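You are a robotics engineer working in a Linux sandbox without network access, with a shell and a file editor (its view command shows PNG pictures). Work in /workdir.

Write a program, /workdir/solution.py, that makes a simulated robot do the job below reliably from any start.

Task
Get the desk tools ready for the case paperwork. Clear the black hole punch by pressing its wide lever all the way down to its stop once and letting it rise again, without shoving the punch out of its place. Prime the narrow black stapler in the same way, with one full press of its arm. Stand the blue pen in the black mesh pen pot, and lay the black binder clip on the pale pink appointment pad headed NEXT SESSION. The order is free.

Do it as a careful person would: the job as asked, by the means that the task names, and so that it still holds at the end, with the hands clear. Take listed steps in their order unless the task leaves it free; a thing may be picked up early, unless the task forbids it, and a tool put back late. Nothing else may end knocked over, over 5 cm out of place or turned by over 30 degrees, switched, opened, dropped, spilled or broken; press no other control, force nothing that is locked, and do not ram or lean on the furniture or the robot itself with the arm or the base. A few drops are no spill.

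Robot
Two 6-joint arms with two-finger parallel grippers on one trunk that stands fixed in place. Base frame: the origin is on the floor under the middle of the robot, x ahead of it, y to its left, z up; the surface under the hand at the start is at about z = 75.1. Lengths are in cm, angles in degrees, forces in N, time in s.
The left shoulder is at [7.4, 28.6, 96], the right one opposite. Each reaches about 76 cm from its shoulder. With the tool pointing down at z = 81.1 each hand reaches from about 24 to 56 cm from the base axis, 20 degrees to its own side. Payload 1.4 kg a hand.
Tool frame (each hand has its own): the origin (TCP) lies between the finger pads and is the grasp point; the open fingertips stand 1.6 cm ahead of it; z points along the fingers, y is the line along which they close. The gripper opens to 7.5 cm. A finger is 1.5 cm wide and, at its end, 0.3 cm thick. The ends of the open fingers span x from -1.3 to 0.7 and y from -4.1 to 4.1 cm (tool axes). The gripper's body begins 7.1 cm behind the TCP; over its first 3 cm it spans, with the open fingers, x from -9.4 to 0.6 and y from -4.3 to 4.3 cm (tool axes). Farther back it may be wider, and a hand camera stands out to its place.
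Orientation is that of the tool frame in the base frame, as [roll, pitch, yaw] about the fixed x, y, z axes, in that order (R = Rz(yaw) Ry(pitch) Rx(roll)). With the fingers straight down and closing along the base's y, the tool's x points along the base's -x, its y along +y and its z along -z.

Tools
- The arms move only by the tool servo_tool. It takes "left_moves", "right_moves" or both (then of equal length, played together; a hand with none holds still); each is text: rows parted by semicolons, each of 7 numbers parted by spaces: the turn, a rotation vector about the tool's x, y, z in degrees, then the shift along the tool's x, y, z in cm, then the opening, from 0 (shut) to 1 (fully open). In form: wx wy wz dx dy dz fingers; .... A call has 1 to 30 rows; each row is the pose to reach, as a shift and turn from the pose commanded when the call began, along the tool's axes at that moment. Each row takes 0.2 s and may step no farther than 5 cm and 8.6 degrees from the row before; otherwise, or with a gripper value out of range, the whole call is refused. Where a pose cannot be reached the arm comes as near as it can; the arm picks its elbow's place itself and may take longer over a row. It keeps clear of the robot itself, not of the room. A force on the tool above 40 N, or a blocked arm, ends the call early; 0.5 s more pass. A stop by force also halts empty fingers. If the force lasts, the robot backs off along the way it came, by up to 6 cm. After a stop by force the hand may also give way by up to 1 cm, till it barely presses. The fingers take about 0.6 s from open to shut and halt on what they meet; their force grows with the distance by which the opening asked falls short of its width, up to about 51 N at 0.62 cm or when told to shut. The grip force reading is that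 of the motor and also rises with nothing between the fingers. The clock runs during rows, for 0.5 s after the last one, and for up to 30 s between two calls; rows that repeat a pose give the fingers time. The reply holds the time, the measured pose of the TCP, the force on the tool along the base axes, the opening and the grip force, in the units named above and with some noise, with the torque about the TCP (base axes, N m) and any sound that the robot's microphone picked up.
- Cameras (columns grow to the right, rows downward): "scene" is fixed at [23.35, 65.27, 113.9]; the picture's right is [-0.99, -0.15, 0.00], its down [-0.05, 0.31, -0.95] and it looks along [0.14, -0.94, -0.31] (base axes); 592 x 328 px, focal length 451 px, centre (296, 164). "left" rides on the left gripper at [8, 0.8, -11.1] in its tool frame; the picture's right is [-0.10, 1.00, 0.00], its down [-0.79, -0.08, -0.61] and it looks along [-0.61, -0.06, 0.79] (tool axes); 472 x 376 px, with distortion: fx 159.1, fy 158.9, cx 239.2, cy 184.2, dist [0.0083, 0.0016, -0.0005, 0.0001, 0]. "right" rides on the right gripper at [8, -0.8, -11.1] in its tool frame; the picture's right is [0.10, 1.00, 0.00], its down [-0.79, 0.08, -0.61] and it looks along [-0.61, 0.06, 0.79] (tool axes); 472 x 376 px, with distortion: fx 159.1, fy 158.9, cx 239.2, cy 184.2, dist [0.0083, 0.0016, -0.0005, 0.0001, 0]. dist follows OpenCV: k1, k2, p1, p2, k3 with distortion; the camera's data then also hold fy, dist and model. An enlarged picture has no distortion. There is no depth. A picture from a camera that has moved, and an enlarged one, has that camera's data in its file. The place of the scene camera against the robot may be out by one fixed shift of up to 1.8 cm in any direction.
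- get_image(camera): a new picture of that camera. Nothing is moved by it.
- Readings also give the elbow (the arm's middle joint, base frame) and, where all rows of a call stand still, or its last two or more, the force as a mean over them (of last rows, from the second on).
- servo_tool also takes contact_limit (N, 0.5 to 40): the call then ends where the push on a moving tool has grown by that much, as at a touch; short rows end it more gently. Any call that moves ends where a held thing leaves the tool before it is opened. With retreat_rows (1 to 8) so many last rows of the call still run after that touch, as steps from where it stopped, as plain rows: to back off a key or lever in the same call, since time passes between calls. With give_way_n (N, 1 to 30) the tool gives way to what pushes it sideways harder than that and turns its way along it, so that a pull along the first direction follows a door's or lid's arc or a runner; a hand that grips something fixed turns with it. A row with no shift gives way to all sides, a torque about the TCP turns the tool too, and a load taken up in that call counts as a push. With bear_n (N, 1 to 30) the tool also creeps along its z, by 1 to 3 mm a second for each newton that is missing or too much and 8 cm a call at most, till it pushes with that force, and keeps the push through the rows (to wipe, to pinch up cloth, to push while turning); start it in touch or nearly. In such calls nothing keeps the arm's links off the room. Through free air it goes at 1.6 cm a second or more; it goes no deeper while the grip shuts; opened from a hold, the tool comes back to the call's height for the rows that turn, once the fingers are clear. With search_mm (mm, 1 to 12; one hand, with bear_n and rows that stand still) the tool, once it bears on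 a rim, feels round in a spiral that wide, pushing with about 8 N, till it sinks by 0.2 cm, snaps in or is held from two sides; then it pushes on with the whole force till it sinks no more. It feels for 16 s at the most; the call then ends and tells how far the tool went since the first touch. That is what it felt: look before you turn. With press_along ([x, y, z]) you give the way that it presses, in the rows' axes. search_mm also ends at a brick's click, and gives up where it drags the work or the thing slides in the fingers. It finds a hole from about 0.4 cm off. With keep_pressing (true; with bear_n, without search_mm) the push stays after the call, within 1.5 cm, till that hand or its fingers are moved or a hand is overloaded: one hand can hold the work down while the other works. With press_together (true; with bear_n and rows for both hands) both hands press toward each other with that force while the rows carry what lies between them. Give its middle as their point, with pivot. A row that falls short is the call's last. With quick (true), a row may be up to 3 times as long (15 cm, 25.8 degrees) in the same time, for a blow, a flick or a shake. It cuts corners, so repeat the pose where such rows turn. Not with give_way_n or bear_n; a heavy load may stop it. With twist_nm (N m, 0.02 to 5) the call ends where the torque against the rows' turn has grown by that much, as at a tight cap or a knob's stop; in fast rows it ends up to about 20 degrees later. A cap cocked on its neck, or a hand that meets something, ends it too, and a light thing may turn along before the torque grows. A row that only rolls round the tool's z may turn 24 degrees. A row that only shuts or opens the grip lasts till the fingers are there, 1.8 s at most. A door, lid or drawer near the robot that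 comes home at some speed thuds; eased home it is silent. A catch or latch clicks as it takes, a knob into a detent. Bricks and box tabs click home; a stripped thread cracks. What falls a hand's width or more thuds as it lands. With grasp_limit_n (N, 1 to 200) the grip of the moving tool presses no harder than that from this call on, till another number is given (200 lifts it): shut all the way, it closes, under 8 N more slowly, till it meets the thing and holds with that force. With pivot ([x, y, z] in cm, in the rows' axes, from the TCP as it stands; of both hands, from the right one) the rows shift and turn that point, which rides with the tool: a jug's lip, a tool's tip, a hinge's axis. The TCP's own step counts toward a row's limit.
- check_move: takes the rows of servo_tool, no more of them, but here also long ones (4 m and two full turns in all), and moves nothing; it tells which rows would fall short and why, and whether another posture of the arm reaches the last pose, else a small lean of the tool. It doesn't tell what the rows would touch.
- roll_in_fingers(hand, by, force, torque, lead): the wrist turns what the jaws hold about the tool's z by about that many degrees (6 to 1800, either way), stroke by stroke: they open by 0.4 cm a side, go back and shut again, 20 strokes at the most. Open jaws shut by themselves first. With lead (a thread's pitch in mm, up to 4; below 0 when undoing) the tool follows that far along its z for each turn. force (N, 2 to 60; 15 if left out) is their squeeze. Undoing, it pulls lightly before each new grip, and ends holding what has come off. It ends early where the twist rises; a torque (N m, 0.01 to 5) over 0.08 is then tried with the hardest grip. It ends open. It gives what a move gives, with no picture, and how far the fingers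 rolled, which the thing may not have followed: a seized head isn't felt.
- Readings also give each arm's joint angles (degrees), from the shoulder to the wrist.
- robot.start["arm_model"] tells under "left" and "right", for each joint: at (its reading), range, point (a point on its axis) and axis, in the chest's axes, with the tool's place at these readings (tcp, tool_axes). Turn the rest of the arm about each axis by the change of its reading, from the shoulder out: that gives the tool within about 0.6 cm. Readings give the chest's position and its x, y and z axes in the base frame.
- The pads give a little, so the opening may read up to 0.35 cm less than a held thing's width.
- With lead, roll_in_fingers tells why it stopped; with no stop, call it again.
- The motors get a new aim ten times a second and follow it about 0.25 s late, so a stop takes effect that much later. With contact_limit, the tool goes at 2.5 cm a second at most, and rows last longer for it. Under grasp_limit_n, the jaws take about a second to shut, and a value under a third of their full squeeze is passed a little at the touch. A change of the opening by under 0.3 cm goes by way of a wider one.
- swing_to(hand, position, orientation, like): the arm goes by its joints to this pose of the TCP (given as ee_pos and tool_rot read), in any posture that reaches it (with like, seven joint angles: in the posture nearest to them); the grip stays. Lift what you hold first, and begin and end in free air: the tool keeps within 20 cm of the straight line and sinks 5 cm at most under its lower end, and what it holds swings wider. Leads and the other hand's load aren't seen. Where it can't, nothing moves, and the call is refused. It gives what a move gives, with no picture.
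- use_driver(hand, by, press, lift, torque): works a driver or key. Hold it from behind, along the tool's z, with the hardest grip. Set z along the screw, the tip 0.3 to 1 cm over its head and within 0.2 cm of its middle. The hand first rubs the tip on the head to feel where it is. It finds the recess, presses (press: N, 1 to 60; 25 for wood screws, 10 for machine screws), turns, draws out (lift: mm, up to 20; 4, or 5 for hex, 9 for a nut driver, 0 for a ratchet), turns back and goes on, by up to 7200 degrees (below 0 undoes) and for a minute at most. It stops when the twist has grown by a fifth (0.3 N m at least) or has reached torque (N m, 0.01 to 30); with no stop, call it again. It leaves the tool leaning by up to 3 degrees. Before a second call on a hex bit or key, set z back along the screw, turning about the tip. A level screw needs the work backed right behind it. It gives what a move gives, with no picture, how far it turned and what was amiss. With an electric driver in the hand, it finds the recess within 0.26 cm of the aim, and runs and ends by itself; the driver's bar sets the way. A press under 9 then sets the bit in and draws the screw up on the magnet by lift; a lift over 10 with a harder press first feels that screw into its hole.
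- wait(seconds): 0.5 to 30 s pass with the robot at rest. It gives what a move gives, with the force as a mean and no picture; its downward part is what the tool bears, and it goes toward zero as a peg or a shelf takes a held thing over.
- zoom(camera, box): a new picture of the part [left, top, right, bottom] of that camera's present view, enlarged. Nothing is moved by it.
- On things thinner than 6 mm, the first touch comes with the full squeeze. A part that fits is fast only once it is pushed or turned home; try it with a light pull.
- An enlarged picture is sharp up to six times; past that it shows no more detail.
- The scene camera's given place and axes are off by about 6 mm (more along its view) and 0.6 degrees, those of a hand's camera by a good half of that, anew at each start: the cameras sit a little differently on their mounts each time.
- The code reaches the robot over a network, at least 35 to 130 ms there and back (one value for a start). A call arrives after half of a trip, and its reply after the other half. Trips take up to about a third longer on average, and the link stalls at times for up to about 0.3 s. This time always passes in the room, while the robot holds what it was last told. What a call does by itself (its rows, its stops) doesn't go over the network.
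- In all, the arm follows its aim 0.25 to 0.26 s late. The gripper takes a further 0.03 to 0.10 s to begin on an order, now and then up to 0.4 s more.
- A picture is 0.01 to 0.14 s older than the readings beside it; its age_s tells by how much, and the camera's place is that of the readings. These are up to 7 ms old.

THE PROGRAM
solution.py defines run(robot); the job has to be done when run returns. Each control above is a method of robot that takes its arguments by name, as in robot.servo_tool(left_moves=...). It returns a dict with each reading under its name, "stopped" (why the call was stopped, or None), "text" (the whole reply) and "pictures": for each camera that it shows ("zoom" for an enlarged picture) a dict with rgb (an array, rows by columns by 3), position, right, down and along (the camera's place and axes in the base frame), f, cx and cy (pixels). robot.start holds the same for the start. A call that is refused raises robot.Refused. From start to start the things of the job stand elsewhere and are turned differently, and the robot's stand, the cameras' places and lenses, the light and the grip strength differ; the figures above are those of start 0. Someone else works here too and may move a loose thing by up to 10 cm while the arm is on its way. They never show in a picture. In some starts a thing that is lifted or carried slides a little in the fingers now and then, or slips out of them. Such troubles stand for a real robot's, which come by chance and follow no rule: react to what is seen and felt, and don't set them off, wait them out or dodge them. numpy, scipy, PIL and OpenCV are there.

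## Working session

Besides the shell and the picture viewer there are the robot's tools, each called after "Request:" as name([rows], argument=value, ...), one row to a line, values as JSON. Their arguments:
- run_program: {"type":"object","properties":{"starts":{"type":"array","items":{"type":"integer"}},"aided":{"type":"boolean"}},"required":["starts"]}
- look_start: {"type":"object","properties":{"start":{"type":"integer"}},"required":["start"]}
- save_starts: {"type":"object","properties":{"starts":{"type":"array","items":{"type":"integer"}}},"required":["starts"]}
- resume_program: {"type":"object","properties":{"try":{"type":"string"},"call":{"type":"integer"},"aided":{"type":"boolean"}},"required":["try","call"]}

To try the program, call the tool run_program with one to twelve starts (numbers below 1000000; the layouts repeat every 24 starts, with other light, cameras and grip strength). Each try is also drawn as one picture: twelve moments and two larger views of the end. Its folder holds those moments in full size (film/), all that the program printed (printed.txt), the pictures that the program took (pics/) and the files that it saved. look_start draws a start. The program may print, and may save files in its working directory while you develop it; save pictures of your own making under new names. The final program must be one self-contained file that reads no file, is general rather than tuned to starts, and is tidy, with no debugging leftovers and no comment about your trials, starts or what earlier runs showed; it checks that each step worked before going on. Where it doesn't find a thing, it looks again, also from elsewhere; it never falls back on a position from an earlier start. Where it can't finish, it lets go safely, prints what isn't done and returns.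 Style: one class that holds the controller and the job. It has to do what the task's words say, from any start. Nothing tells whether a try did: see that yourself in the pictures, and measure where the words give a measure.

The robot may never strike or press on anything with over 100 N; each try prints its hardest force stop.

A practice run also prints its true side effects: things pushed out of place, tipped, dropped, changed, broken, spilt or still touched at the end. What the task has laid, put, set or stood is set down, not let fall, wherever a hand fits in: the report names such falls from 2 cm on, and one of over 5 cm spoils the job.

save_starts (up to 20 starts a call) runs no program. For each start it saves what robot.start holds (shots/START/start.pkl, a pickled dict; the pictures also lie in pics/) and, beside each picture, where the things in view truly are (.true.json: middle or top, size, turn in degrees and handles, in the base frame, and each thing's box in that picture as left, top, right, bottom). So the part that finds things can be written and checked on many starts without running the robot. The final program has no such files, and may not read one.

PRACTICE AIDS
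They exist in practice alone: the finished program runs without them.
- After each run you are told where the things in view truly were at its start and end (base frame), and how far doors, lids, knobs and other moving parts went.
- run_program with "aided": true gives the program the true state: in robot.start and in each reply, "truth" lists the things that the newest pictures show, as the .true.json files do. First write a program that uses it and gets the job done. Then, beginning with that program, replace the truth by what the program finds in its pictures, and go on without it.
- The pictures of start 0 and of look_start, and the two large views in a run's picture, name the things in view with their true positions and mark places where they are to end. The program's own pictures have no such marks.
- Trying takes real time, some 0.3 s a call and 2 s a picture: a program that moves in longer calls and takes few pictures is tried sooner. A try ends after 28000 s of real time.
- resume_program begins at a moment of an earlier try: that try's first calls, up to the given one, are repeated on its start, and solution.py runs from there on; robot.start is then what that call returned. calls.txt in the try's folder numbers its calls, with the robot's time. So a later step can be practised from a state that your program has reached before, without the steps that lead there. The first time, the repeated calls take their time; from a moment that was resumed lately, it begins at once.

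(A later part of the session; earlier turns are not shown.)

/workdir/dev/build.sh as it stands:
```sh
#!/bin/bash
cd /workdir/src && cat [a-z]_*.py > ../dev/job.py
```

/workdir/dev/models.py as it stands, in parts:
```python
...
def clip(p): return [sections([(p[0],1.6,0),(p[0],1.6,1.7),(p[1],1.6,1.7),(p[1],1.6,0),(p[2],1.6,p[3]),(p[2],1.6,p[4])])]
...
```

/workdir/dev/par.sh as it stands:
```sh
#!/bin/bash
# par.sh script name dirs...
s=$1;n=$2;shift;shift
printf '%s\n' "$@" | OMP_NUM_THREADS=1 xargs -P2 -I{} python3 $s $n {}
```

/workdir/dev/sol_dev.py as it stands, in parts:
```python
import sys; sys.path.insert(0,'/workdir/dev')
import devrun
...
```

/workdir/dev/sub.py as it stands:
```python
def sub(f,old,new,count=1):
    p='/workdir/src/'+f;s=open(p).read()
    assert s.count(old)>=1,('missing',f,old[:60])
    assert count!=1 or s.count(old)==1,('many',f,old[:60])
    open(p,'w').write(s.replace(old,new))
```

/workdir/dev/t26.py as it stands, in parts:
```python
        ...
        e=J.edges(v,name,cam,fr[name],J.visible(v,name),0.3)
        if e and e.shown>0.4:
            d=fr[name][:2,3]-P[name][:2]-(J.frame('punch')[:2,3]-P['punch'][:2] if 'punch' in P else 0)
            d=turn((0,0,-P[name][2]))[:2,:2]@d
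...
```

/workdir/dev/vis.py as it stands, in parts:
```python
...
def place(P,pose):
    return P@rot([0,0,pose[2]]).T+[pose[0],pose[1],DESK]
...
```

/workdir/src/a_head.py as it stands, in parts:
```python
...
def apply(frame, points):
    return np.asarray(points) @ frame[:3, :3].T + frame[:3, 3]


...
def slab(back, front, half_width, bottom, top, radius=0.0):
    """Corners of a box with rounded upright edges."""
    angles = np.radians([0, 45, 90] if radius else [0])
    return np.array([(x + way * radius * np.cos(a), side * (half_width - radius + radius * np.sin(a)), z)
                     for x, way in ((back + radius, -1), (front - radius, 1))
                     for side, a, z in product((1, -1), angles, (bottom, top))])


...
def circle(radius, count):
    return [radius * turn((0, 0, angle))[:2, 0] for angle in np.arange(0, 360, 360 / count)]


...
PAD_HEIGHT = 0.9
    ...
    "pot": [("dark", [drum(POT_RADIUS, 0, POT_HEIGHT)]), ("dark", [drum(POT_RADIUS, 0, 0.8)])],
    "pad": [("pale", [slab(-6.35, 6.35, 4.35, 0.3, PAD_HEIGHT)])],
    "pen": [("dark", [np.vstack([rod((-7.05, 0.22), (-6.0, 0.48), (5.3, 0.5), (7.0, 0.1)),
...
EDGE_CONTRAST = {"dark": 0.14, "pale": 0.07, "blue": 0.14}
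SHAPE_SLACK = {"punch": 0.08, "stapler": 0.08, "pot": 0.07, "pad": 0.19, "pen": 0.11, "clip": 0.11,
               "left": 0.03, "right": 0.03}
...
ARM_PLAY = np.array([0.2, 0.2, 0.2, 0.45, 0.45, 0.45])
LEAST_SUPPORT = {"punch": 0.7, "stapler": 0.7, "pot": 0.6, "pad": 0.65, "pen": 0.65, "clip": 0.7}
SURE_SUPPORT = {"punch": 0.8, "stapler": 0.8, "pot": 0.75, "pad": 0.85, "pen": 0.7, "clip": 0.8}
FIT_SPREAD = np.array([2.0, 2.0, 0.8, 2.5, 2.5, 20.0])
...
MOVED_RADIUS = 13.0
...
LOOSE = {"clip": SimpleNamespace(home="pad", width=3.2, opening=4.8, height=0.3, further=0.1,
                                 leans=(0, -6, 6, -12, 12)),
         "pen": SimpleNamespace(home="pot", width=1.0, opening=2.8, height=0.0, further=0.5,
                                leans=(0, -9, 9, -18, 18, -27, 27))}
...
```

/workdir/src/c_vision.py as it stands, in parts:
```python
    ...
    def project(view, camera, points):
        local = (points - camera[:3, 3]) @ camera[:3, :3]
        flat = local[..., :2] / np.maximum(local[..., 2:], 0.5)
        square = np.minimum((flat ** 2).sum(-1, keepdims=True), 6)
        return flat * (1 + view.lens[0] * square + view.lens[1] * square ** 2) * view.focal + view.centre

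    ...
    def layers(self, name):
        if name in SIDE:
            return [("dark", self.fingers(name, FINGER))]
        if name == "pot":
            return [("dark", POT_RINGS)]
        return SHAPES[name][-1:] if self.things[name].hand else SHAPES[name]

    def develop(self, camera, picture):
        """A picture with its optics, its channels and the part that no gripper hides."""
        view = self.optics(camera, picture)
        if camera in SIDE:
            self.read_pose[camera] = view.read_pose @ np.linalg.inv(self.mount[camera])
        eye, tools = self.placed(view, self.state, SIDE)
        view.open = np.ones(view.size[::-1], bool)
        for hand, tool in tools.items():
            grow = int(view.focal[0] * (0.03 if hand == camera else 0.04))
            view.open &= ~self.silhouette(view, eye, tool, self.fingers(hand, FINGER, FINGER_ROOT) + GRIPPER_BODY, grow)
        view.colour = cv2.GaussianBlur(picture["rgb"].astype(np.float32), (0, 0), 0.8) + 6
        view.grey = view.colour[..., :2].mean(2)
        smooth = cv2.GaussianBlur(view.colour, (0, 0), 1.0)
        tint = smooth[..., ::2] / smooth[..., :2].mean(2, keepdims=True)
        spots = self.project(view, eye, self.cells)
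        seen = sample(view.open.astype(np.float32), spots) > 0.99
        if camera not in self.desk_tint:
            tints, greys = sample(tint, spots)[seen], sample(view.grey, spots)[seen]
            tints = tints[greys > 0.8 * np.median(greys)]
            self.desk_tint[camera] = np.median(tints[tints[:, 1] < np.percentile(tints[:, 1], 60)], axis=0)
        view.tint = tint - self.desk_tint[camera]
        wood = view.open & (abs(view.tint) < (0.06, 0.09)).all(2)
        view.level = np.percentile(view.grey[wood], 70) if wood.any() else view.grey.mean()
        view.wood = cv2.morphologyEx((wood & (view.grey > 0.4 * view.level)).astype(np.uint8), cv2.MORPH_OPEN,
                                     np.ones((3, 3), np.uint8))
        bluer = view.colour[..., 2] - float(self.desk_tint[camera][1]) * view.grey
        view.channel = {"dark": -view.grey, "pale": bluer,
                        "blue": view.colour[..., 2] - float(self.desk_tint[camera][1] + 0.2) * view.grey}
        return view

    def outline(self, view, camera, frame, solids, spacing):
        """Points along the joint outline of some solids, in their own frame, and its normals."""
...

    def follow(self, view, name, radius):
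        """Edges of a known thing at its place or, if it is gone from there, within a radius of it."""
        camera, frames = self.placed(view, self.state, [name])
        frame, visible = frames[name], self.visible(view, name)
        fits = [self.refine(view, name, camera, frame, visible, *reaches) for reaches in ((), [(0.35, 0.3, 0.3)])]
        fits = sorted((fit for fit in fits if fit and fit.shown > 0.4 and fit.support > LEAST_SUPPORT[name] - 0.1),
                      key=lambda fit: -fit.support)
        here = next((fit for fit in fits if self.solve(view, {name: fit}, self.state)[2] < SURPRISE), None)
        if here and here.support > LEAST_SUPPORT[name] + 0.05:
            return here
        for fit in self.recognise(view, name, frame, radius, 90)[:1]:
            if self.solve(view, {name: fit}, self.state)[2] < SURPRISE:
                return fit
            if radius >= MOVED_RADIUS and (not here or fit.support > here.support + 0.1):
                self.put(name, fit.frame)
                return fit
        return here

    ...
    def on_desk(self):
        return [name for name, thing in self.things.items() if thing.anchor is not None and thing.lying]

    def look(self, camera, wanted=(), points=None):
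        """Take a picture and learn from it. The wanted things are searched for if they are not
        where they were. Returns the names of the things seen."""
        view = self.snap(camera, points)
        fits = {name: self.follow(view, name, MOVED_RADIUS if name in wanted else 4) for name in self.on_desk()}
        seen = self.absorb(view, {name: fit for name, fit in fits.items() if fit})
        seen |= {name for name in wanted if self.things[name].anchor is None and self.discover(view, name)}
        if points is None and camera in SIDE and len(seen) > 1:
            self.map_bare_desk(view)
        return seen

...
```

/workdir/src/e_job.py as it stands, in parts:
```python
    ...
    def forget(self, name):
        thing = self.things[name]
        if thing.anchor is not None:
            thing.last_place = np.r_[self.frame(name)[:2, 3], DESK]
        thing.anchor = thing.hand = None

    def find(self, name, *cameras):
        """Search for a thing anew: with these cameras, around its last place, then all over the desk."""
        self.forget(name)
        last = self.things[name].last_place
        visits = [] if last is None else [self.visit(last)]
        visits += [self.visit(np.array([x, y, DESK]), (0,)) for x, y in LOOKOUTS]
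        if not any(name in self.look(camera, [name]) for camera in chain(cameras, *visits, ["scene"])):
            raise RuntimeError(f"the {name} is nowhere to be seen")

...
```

View /workdir/view/a.png

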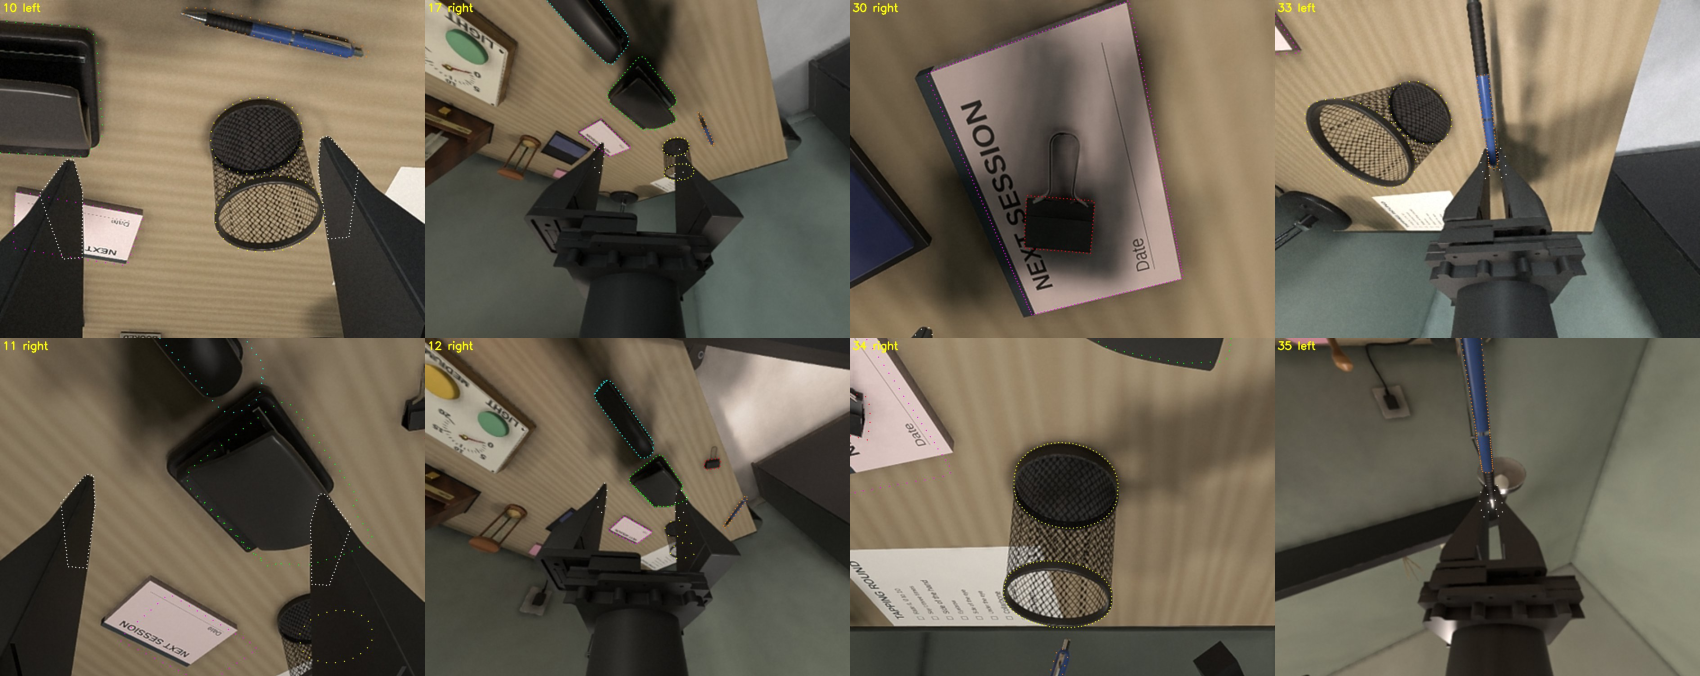

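```bash
cd /workdir && cat > /tmp/e2.py <<'EOF'
import sys;sys.path.insert(0,'/workdir/dev')
from sub import sub
sub('a_head.py','slab(-6.35, 6.35, 4.35, 0.3, PAD_HEIGHT)','slab(-6.35, 6.35, 4.15, PAD_HEIGHT - 0.1, PAD_HEIGHT)')
sub('c_vision.py','"pale": bluer,','"pale": bluer * np.minimum(view.grey / view.level, 1),')
EOF
python3 /tmp/e2.py; bash dev/build.sh; cd dev; ./par.sh t26.py pad 013_start85 013_start72 013_start76 013_start83 013_start74 013_start82 013_start87 012_start53 012_start57
```

```text
013_start72 12l:0.99(0.1,-0.7) 13l:0.97(0.2,-0.6) 14l:1.00(0.2,-0.5) 19l:1.00(0.2,-0.5) 21r:0.99(0.2,-0.5) 22r:1.00(0.2,-0.3) 24r:1.00(0.3,-0.4) 26r:1.00(0.3,-0.3) 28r:1.00(0.2,-0.3) 34r:1.00(0.2,-0.3) 49r:1.00(0.2,-0.3) 51r:1.00(0.2,-0.3) 70r:1.00(0.2,-0.3) 100r:0.98(0.1,-0.4) 109r:1.00(0.1,-0.4) 110r:0.99(0.1,-0.4) 141r:1.00(0.2,-0.3) 154r:1.00(0.1,-0.4) 155r:0.99(0.1,-0.4)
013_start85 12l:1.00(0.1,-0.1) 13l:1.00(0.1,0.2) 14l:1.00(0.1,0.0) 16l:1.00(0.1,0.1) 21r:1.00(0.2,0.0) 25r:1.00(0.2,0.0) 56r:1.00(0.1,-0.0) 59r:0.99(0.1,-0.1) 77r:1.00(0.1,-0.1) 102r:0.99(0.1,-0.1) 106l:0.98(0.0,-0.1) 144r:0.99(0.1,-0.2) 152r:0.69(0.1,-0.2) 153rX:0.21(0.1,-0.2) 159r:0.57(0.0,-0.2) 162r:0.55(0.0,-0.2) 173r:1.00(0.1,-0.3) 181rX:0.16(0.1,-0.3) 184r:1.00(0.0,-0.3) 185r:0.99(0.0,-0.3) 187r:1.00(0.0,-0.3) 188r:1.00(0.0,-0.3) 190r:1.00(0.0,-0.3) 191r:1.00(0.0,-0.3) 193r:1.00(0.0,-0.3) 194r:1.00(0.0,-0.3) 196r:1.00(0.0,-0.3) 197r:1.00(0.0,-0.3) 216l:0.97(0.0,-0.3) 222l:1.00(0.0,-0.3) 224s:0.99(0.0,-0.4) 229r:1.00(0.0,-0.4) 235lX:0.98(0.0,-0.4) 236l:1.00(0.0,-0.4)
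013_start76 8l:1.00(-0.5,-0.3) 9l:1.00(-0.3,-0.3) 10l:1.00(-0.3,-0.3) 12l:0.99(-0.2,-0.4) 13l:1.00(-0.2,-0.4) 14l:1.00(-0.2,-0.4) 16l:1.00(-0.1,-0.4) 18rX:0.14(-0.1,-0.4) 19r:0.94(0.1,-0.5) 22r:0.97(0.0,-0.4) 24r:0.97(0.0,-0.4) 25r:1.00(0.0,-0.4) 27r:1.00(0.0,-0.4) 47r:1.00(0.1,-0.4) 49r:1.00(0.1,-0.5) 68r:1.00(0.2,-0.4)
013_start83 8l:0.99(-0.4,-0.7) 9l:1.00(-0.4,-0.7) 13l:0.98(-0.3,-0.6) 14l:1.00(-0.2,-0.6) 16r:1.00(-0.1,-0.5) 17r:1.00(-0.1,-0.5) 19r:1.00(0.1,-0.3) 21r:1.00(0.1,-0.3) 23r:1.00(0.0,-0.4) 50r:1.00(-0.1,-0.4) 52r:1.00(-0.1,-0.4) 68r:1.00(-0.0,-0.3) 91r:0.95(-0.2,-0.4) 98rX:0.16(-0.1,-0.4) 99r:0.76(-0.1,-0.4) 137r:0.99(-0.0,-0.4) 150r:0.65(-0.0,-0.4) 151r:0.64(-0.0,-0.4)
013_start74 8l:0.97(0.3,-0.6) 9l:0.99(0.1,-0.5) 11l:0.99(0.2,-0.6) 13l:0.99(0.2,-0.5) 15l:1.00(0.1,-0.4) 20l:1.00(0.1,-0.4) 22r:1.00(0.1,-0.4) 23r:1.00(0.1,-0.4) 26r:0.99(0.1,-0.4) 27r:1.00(0.1,-0.4) 30r:1.00(0.1,-0.4) 32r:1.00(0.1,-0.4) 37r:1.00(0.1,-0.3) 52r:1.00(0.1,-0.4) 55r:1.00(0.1,-0.4) 74r:1.00(0.0,-0.3) 82r:1.00(0.0,-0.3) 86r:1.00(0.0,-0.3) 102r:1.00(0.0,-0.3) 109r:1.00(0.0,-0.3) 110r:1.00(0.0,-0.3) 130l:1.00(0.0,-0.4) 132l:0.99(0.0,-0.3) 133s:1.00(0.0,-0.4) 135l:1.00(0.0,-0.4) 137l:0.99(0.0,-0.4) 138s:1.00(0.0,-0.4) 144l:0.73(0.0,-0.3) 161r:1.00(0.0,-0.4) 162r:1.00(0.0,-0.4)
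013_start82 2l:1.00(-0.1,-0.1) 5l:1.00(-0.1,-0.2) 9l:1.00(-0.1,-0.3) 10l:1.00(-0.1,-0.3) 11l:1.00(-0.1,-0.3) 14l:0.97(-0.2,-0.4) 15l:1.00(-0.1,-0.4) 18l:0.99(-0.2,-0.4) 20r:1.00(-0.1,-0.4) 21r:1.00(-0.1,-0.4) 24r:0.93(0.0,-0.3) 26r:1.00(0.0,-0.3) 28r:1.00(-0.0,-0.3) 31r:1.00(0.0,-0.3) 34r:1.00(0.0,-0.3) 46r:1.00(0.0,-0.4) 87r:0.71(0.0,-0.4) 95r:0.76(-0.0,-0.4) 96r:0.75(-0.0,-0.4) 121l:1.00(-0.0,-0.4) 150r:0.74(0.0,-0.4) 151r:0.72(0.0,-0.4)
013_start87 7l:0.99(0.2,-0.7) 8l:1.00(0.2,-0.8) 9l:1.00(0.2,-0.7) 11l:0.99(0.3,-0.8) 14rX:0.86(0.2,-0.8) 15r:0.87(0.3,-0.7) 16r:0.77(0.3,-0.7) 18r:1.00(0.4,-0.5) 22r:1.00(0.3,-0.4) 24r:1.00(0.3,-0.4) 30r:0.98(0.3,-0.4) 49l:1.00(0.4,-0.4) 100r:0.99(0.4,-0.3) 107r:0.99(0.5,-0.3) 108r:0.99(0.5,-0.3) 140r:1.00(0.4,-0.3) 147l:0.98(0.4,-0.3) 153r:0.99(0.4,-0.3) 154r:0.99(0.4,-0.3)
012_start53 11l:1.00(0.3,-0.4) 12l:1.00(0.2,-0.3) 13l:0.99(0.2,-0.3) 14l:0.99(0.2,-0.3) 19l:1.00(0.2,-0.3) 21r:1.00(0.1,-0.3) 22r:1.00(0.2,-0.3) 24r:1.00(0.1,-0.3) 26r:1.00(0.1,-0.3) 28r:1.00(0.2,-0.3) 33r:1.00(0.2,-0.3) 52r:1.00(0.1,-0.3) 55r:1.00(0.1,-0.3) 71r:1.00(0.1,-0.3) 77r:1.00(0.1,-0.3) 82l:1.00(0.1,-0.3) 84l:0.86(0.1,-0.3) 109r:0.87(0.1,-0.3) 119r:0.85(0.1,-0.3) 120r:0.84(0.1,-0.3) 160r:0.86(0.1,-0.3) 161r:0.90(0.1,-0.3)
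012_start57 15r:1.00(-0.2,0.1) 16r:1.00(-0.3,-0.2) 18r:0.99(-0.3,-0.2) 21r:1.00(-0.2,-0.4) 23r:1.00(-0.2,-0.4) 25r:0.97(-0.2,-0.4) 46r:1.00(-0.1,-0.4) 49r:1.00(-0.1,-0.4) 70r:1.00(-0.1,-0.3) 89r:0.83(-0.1,-0.3) 99r:0.86(-0.1,-0.3) 100r:0.85(-0.1,-0.3) 143l:1.00(-0.1,-0.4) 148l:1.00(-0.1,-0.3) 150s:1.00(-0.1,-0.3) 155r:1.00(-0.1,-0.3) 162l:1.00(-0.1,-0.3) 168r:0.87(-0.1,-0.2) 169r:0.88(-0.1,-0.2)
```

```bash
cd /workdir/dev && python3 - <<'EOF'
s=open('t26.py').read()
s=s.replace("        if e and e.shown>0.4:\n","""        if e and os.environ.get('SHOW') and f'{folder}:{i+1}' in os.environ['SHOW'].split():
            im=cv2.resize(np.ascontiguousarray(v.rgb[:,:,::-1]),None,fx=2,fy=2,interpolation=cv2.INTER_CUBIC)
            for p in J.project(v,cam,apply(fr[name],J.outline(v,cam,fr[name],J.layers(name)[0][1],3)[0])): cv2.circle(im,(int(p[0]*2+1),int(p[1]*2+1)),1,(255,0,0),-1)
            for p in e.pixels: cv2.circle(im,(int(p[0]*2+1),int(p[1]*2+1)),2,(0,0,255),-1)
            ch=cv2.resize(cv2.cvtColor((v.channel[SHAPES[name][-1][0]]*4+100).clip(0,255).astype(np.uint8),cv2.COLOR_GRAY2BGR),None,fx=2,fy=2)
            cv2.imwrite(f'/workdir/view/s_{folder}_{i+1}.png',np.vstack([im,ch]))
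        if e and e.shown>0.4:
""")
open('t26.py','w').write(s)
EOF
rm -f ../view/s_*; SHOW="013_start85:152 013_start83:150 013_start82:87 013_start85:162" ./par.sh t26.py pad 013_start85 013_start83 013_start82 >/dev/null; python3 -c "
import cv2,glob,numpy as np
I=[cv2.resize(cv2.imread(f),(472,752),interpolation=cv2.INTER_AREA) for f in sorted(glob.glob('/workdir/view/s_*'))]
cv2.imwrite('/workdir/view/a.png',np.hstack(I))"
```

```text
(no output)
```

View /workdir/view/a.png

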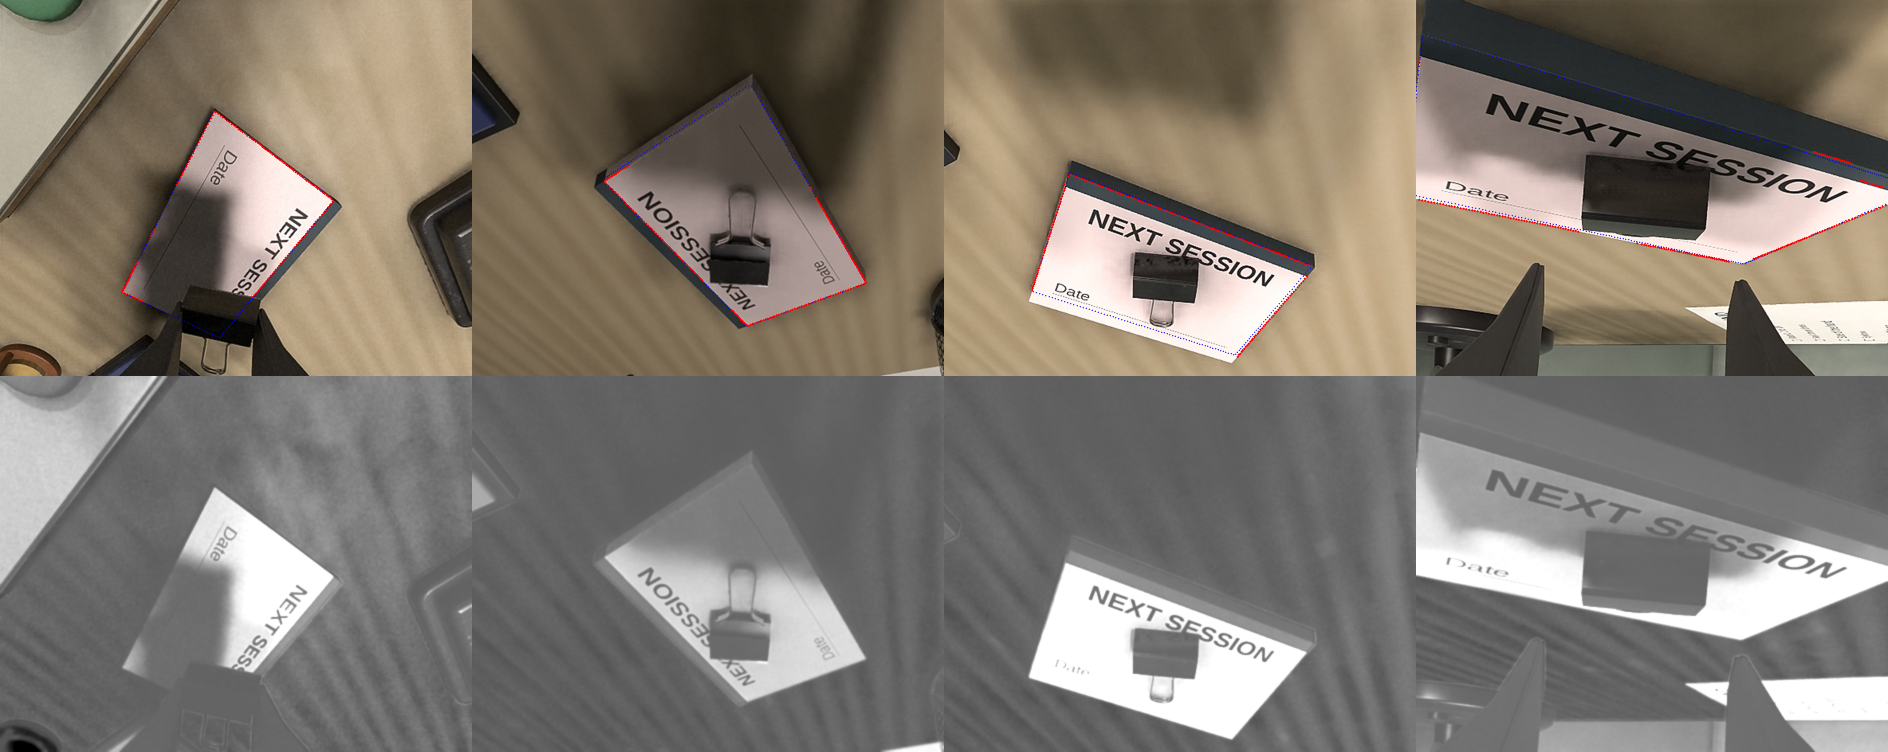

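```bash
cd /workdir && cat > /tmp/e3.py <<'EOF'
import sys;sys.path.insert(0,'/workdir/dev')
from sub import sub
sub('c_vision.py','"pale": bluer * np.minimum(view.grey / view.level, 1),','"pale": bluer * np.clip(view.grey / view.level, 0.65, 1),')
sub('a_head.py','"pad": 0.65, "pen": 0.65','"pad": 0.75, "pen": 0.65')
sub('a_head.py','"pad": 0.85, "pen": 0.7','"pad": 0.88, "pen": 0.7')
sub('a_head.py','"pad": 0.19,','"pad": 0.13,')
sub('c_vision.py','''    def follow(self, view, name, radius):
        """Edges of a known thing at its place or, if it is gone from there, within a radius of it."""''','''    def follow(self, view, name, radius, may_move=False):
        """Edges of a known thing at its place or else within a radius of it. If it may have been
        moved, a sure find that the errors of the arm cannot explain gives it a new place."""''')
sub('c_vision.py','''            if radius >= MOVED_RADIUS and (not here or fit.support > here.support + 0.1):''','''            if may_move and fit.support > max(SURE_SUPPORT[name], here.support + 0.1 if here else 0):''')
sub('c_vision.py','''        fits = {name: self.follow(view, name, MOVED_RADIUS if name in wanted else 4) for name in self.on_desk()}''','''        fits = {name: self.follow(view, name, MOVED_RADIUS if name in wanted and points is None else 4, name in wanted)
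                for name in self.on_desk()}''')
sub('e_job.py','''            self.forget(name)
            raise RuntimeError(f"no hand can take the {name} to the {LOOSE[name].home}")''','''            self.forget(name)
            self.forget(LOOSE[name].home)
            raise RuntimeError(f"no hand can take the {name} to the {LOOSE[name].home}")''')
EOF
python3 /tmp/e3.py; bash dev/build.sh; cd dev; ./par.sh t26.py pad 013_start85 013_start72 013_start76 013_start83 013_start74 013_start82 013_start87 012_start53 012_start57 | sed -E 's/ [0-9]+[lrs]:(1.00|0.9[0-9])\([^)]*\)/./g'; ./par.sh t24.py pad 013_start85 013_start72 013_start76 013_start83 013_start74 013_start82 013_start87 012_start53 012_start57 012_start48 012_start50
```

```text
013_start72............. 100r:0.84(0.1,-0.3). 110r:0.87(0.1,-0.3). 154r:0.88(0.1,-0.3) 155r:0.88(0.1,-0.3)
013_start85........... 144r:0.87(0.1,-0.3). 159r:0.77(0.0,-0.3) 162r:0.72(0.0,-0.3) 173r:0.88(0.0,-0.3) 181rX:0.10(0.1,-0.3).............. 235lX:0.98(-0.0,-0.4).
013_start76....... 18rX:0.08(-0.0,-0.4)........ 126rX:1.00(0.1,-0.3)
013_start83............ 91r:0.82(-0.2,-0.4) 98rX:0.11(-0.1,-0.4) 99r:0.75(-0.1,-0.4). 150r:0.89(-0.0,-0.3) 151r:0.84(-0.0,-0.3)
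013_start74........................... 144l:0.70(0.0,-0.3)..
013_start82................ 87r:0.88(-0.0,-0.4).....
013_start87.... 14rX:0.54(0.2,-0.8) 15r:0.84(0.3,-0.7) 16r:0.74(0.3,-0.7) 18rX:0.50(0.4,-0.6).. 30r:0.81(0.4,-0.5)........
012_start53................ 84l:0.89(0.1,-0.4). 119r:0.86(0.1,-0.4) 120r:0.86(0.1,-0.4) 160r:0.87(0.1,-0.4) 161r:0.86(0.1,-0.4)
012_start57......... 89r:0.76(-0.1,-0.3) 99r:0.81(-0.1,-0.3) 100r:0.81(-0.1,-0.3)..... 168r:0.84(-0.1,-0.3) 169r:0.82(-0.1,-0.2)
013_start85 c2l: c9l: c12lz:2/1.00,2/1.00 c13l:2/1.00,2/1.00,2/0.76 c14lz:2/1.00,2/1.00 c16l: c19r: c21r:5/0.96,5/0.96 c23r:20/0.85,21/0.78 c25r:4/1.00,4/1.00
013_start72 c2l: c12lz:1/1.00 c13l:1/1.00 c14lz:1/1.00 c17l: c19l:2/1.00 c21rz:1/1.00 c22r:1/1.00 c24r:1/1.00 c26r:1/1.00 c28r:1/1.00
013_start76 c2l: c9l: c12lz:4/1.00 c13l:4/1.00 c14lz:4/1.00 c16l: c19r:4/1.00 c22r:6/1.00 c25r:6/0.78 c27r:5/1.00,6/0.78
013_start83 c2l: c9l: c13l:2/1.00,42/0.77 c14lz:3/1.00 c16rz:3/1.00,3/0.99 c17r:3/1.00,3/0.98 c19r: c21r: c23r:2/1.00,2/1.00,2/1.00,3/0.78
013_start74 c2l: c8l:9/1.00 c9lz:8/0.78 c11lz:8/0.77 c13lz:8/0.77 c15l:35/0.86,38/0.82 c20l:7/0.97 c22rz:2/1.00 c23r:2/1.00 c27r:2/1.00 c30r:2/1.00,40/0.76 c32r:3/1.00
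013_start82 c2l:1/1.00 c5lz:1/1.00 c10l: c14l: c18l:1/1.00 c20rz:1/1.00 c21r:1/1.00 c24r: c26r:1/1.00,50/0.76 c28r:1/1.00 c31rz:1/1.00 c34rz:1/1.00
013_start87 c2l:25/0.78 c8l:29/0.76 c15r:3/0.79 c16rz:3/0.84 c18r: c22r: c24r:3/1.00 c30rz:2/0.99
012_start53 c2l:40/0.76 c11lz:3/1.00,3/1.00 c12l:3/1.00,3/1.00 c13lz:3/1.00,3/1.00 c14lz:3/1.00,3/1.00 c17l: c19l:4/1.00,4/1.00 c21rz:1/1.00,1/0.99 c22r:1/1.00,1/1.00 c24r:1/1.00 c26r:1/1.00 c28r:1/1.00
012_start57 c2l: c10l: c15rz:1/1.00 c16r:1/1.00,1/1.00 c18rz:1/1.00 c21r: c23r:1/1.00,20/0.76 c25r:1/1.00,1/1.00
012_start48 c2l: c12lz:1/1.00 c13l:1/0.97 c14lz:1/1.00,4/0.78 c15lz:1/1.00 c18l:38/0.87,40/0.83 c21l:2/1.00 c23rz:1/1.00 c24r:1/1.00 c26r:1/1.00 c28r:1/1.00 c30r:1/1.00
012_start50 c2l: c11lz:10/0.76 c12l:8/0.97 c18l:36/0.83,38/0.80 c22l:7/0.97 c23lz:5/0.76 c25rz:3/1.00 c26r:3/1.00 c29r:2/1.00 c31r:3/1.00 c33r:3/1.00
```

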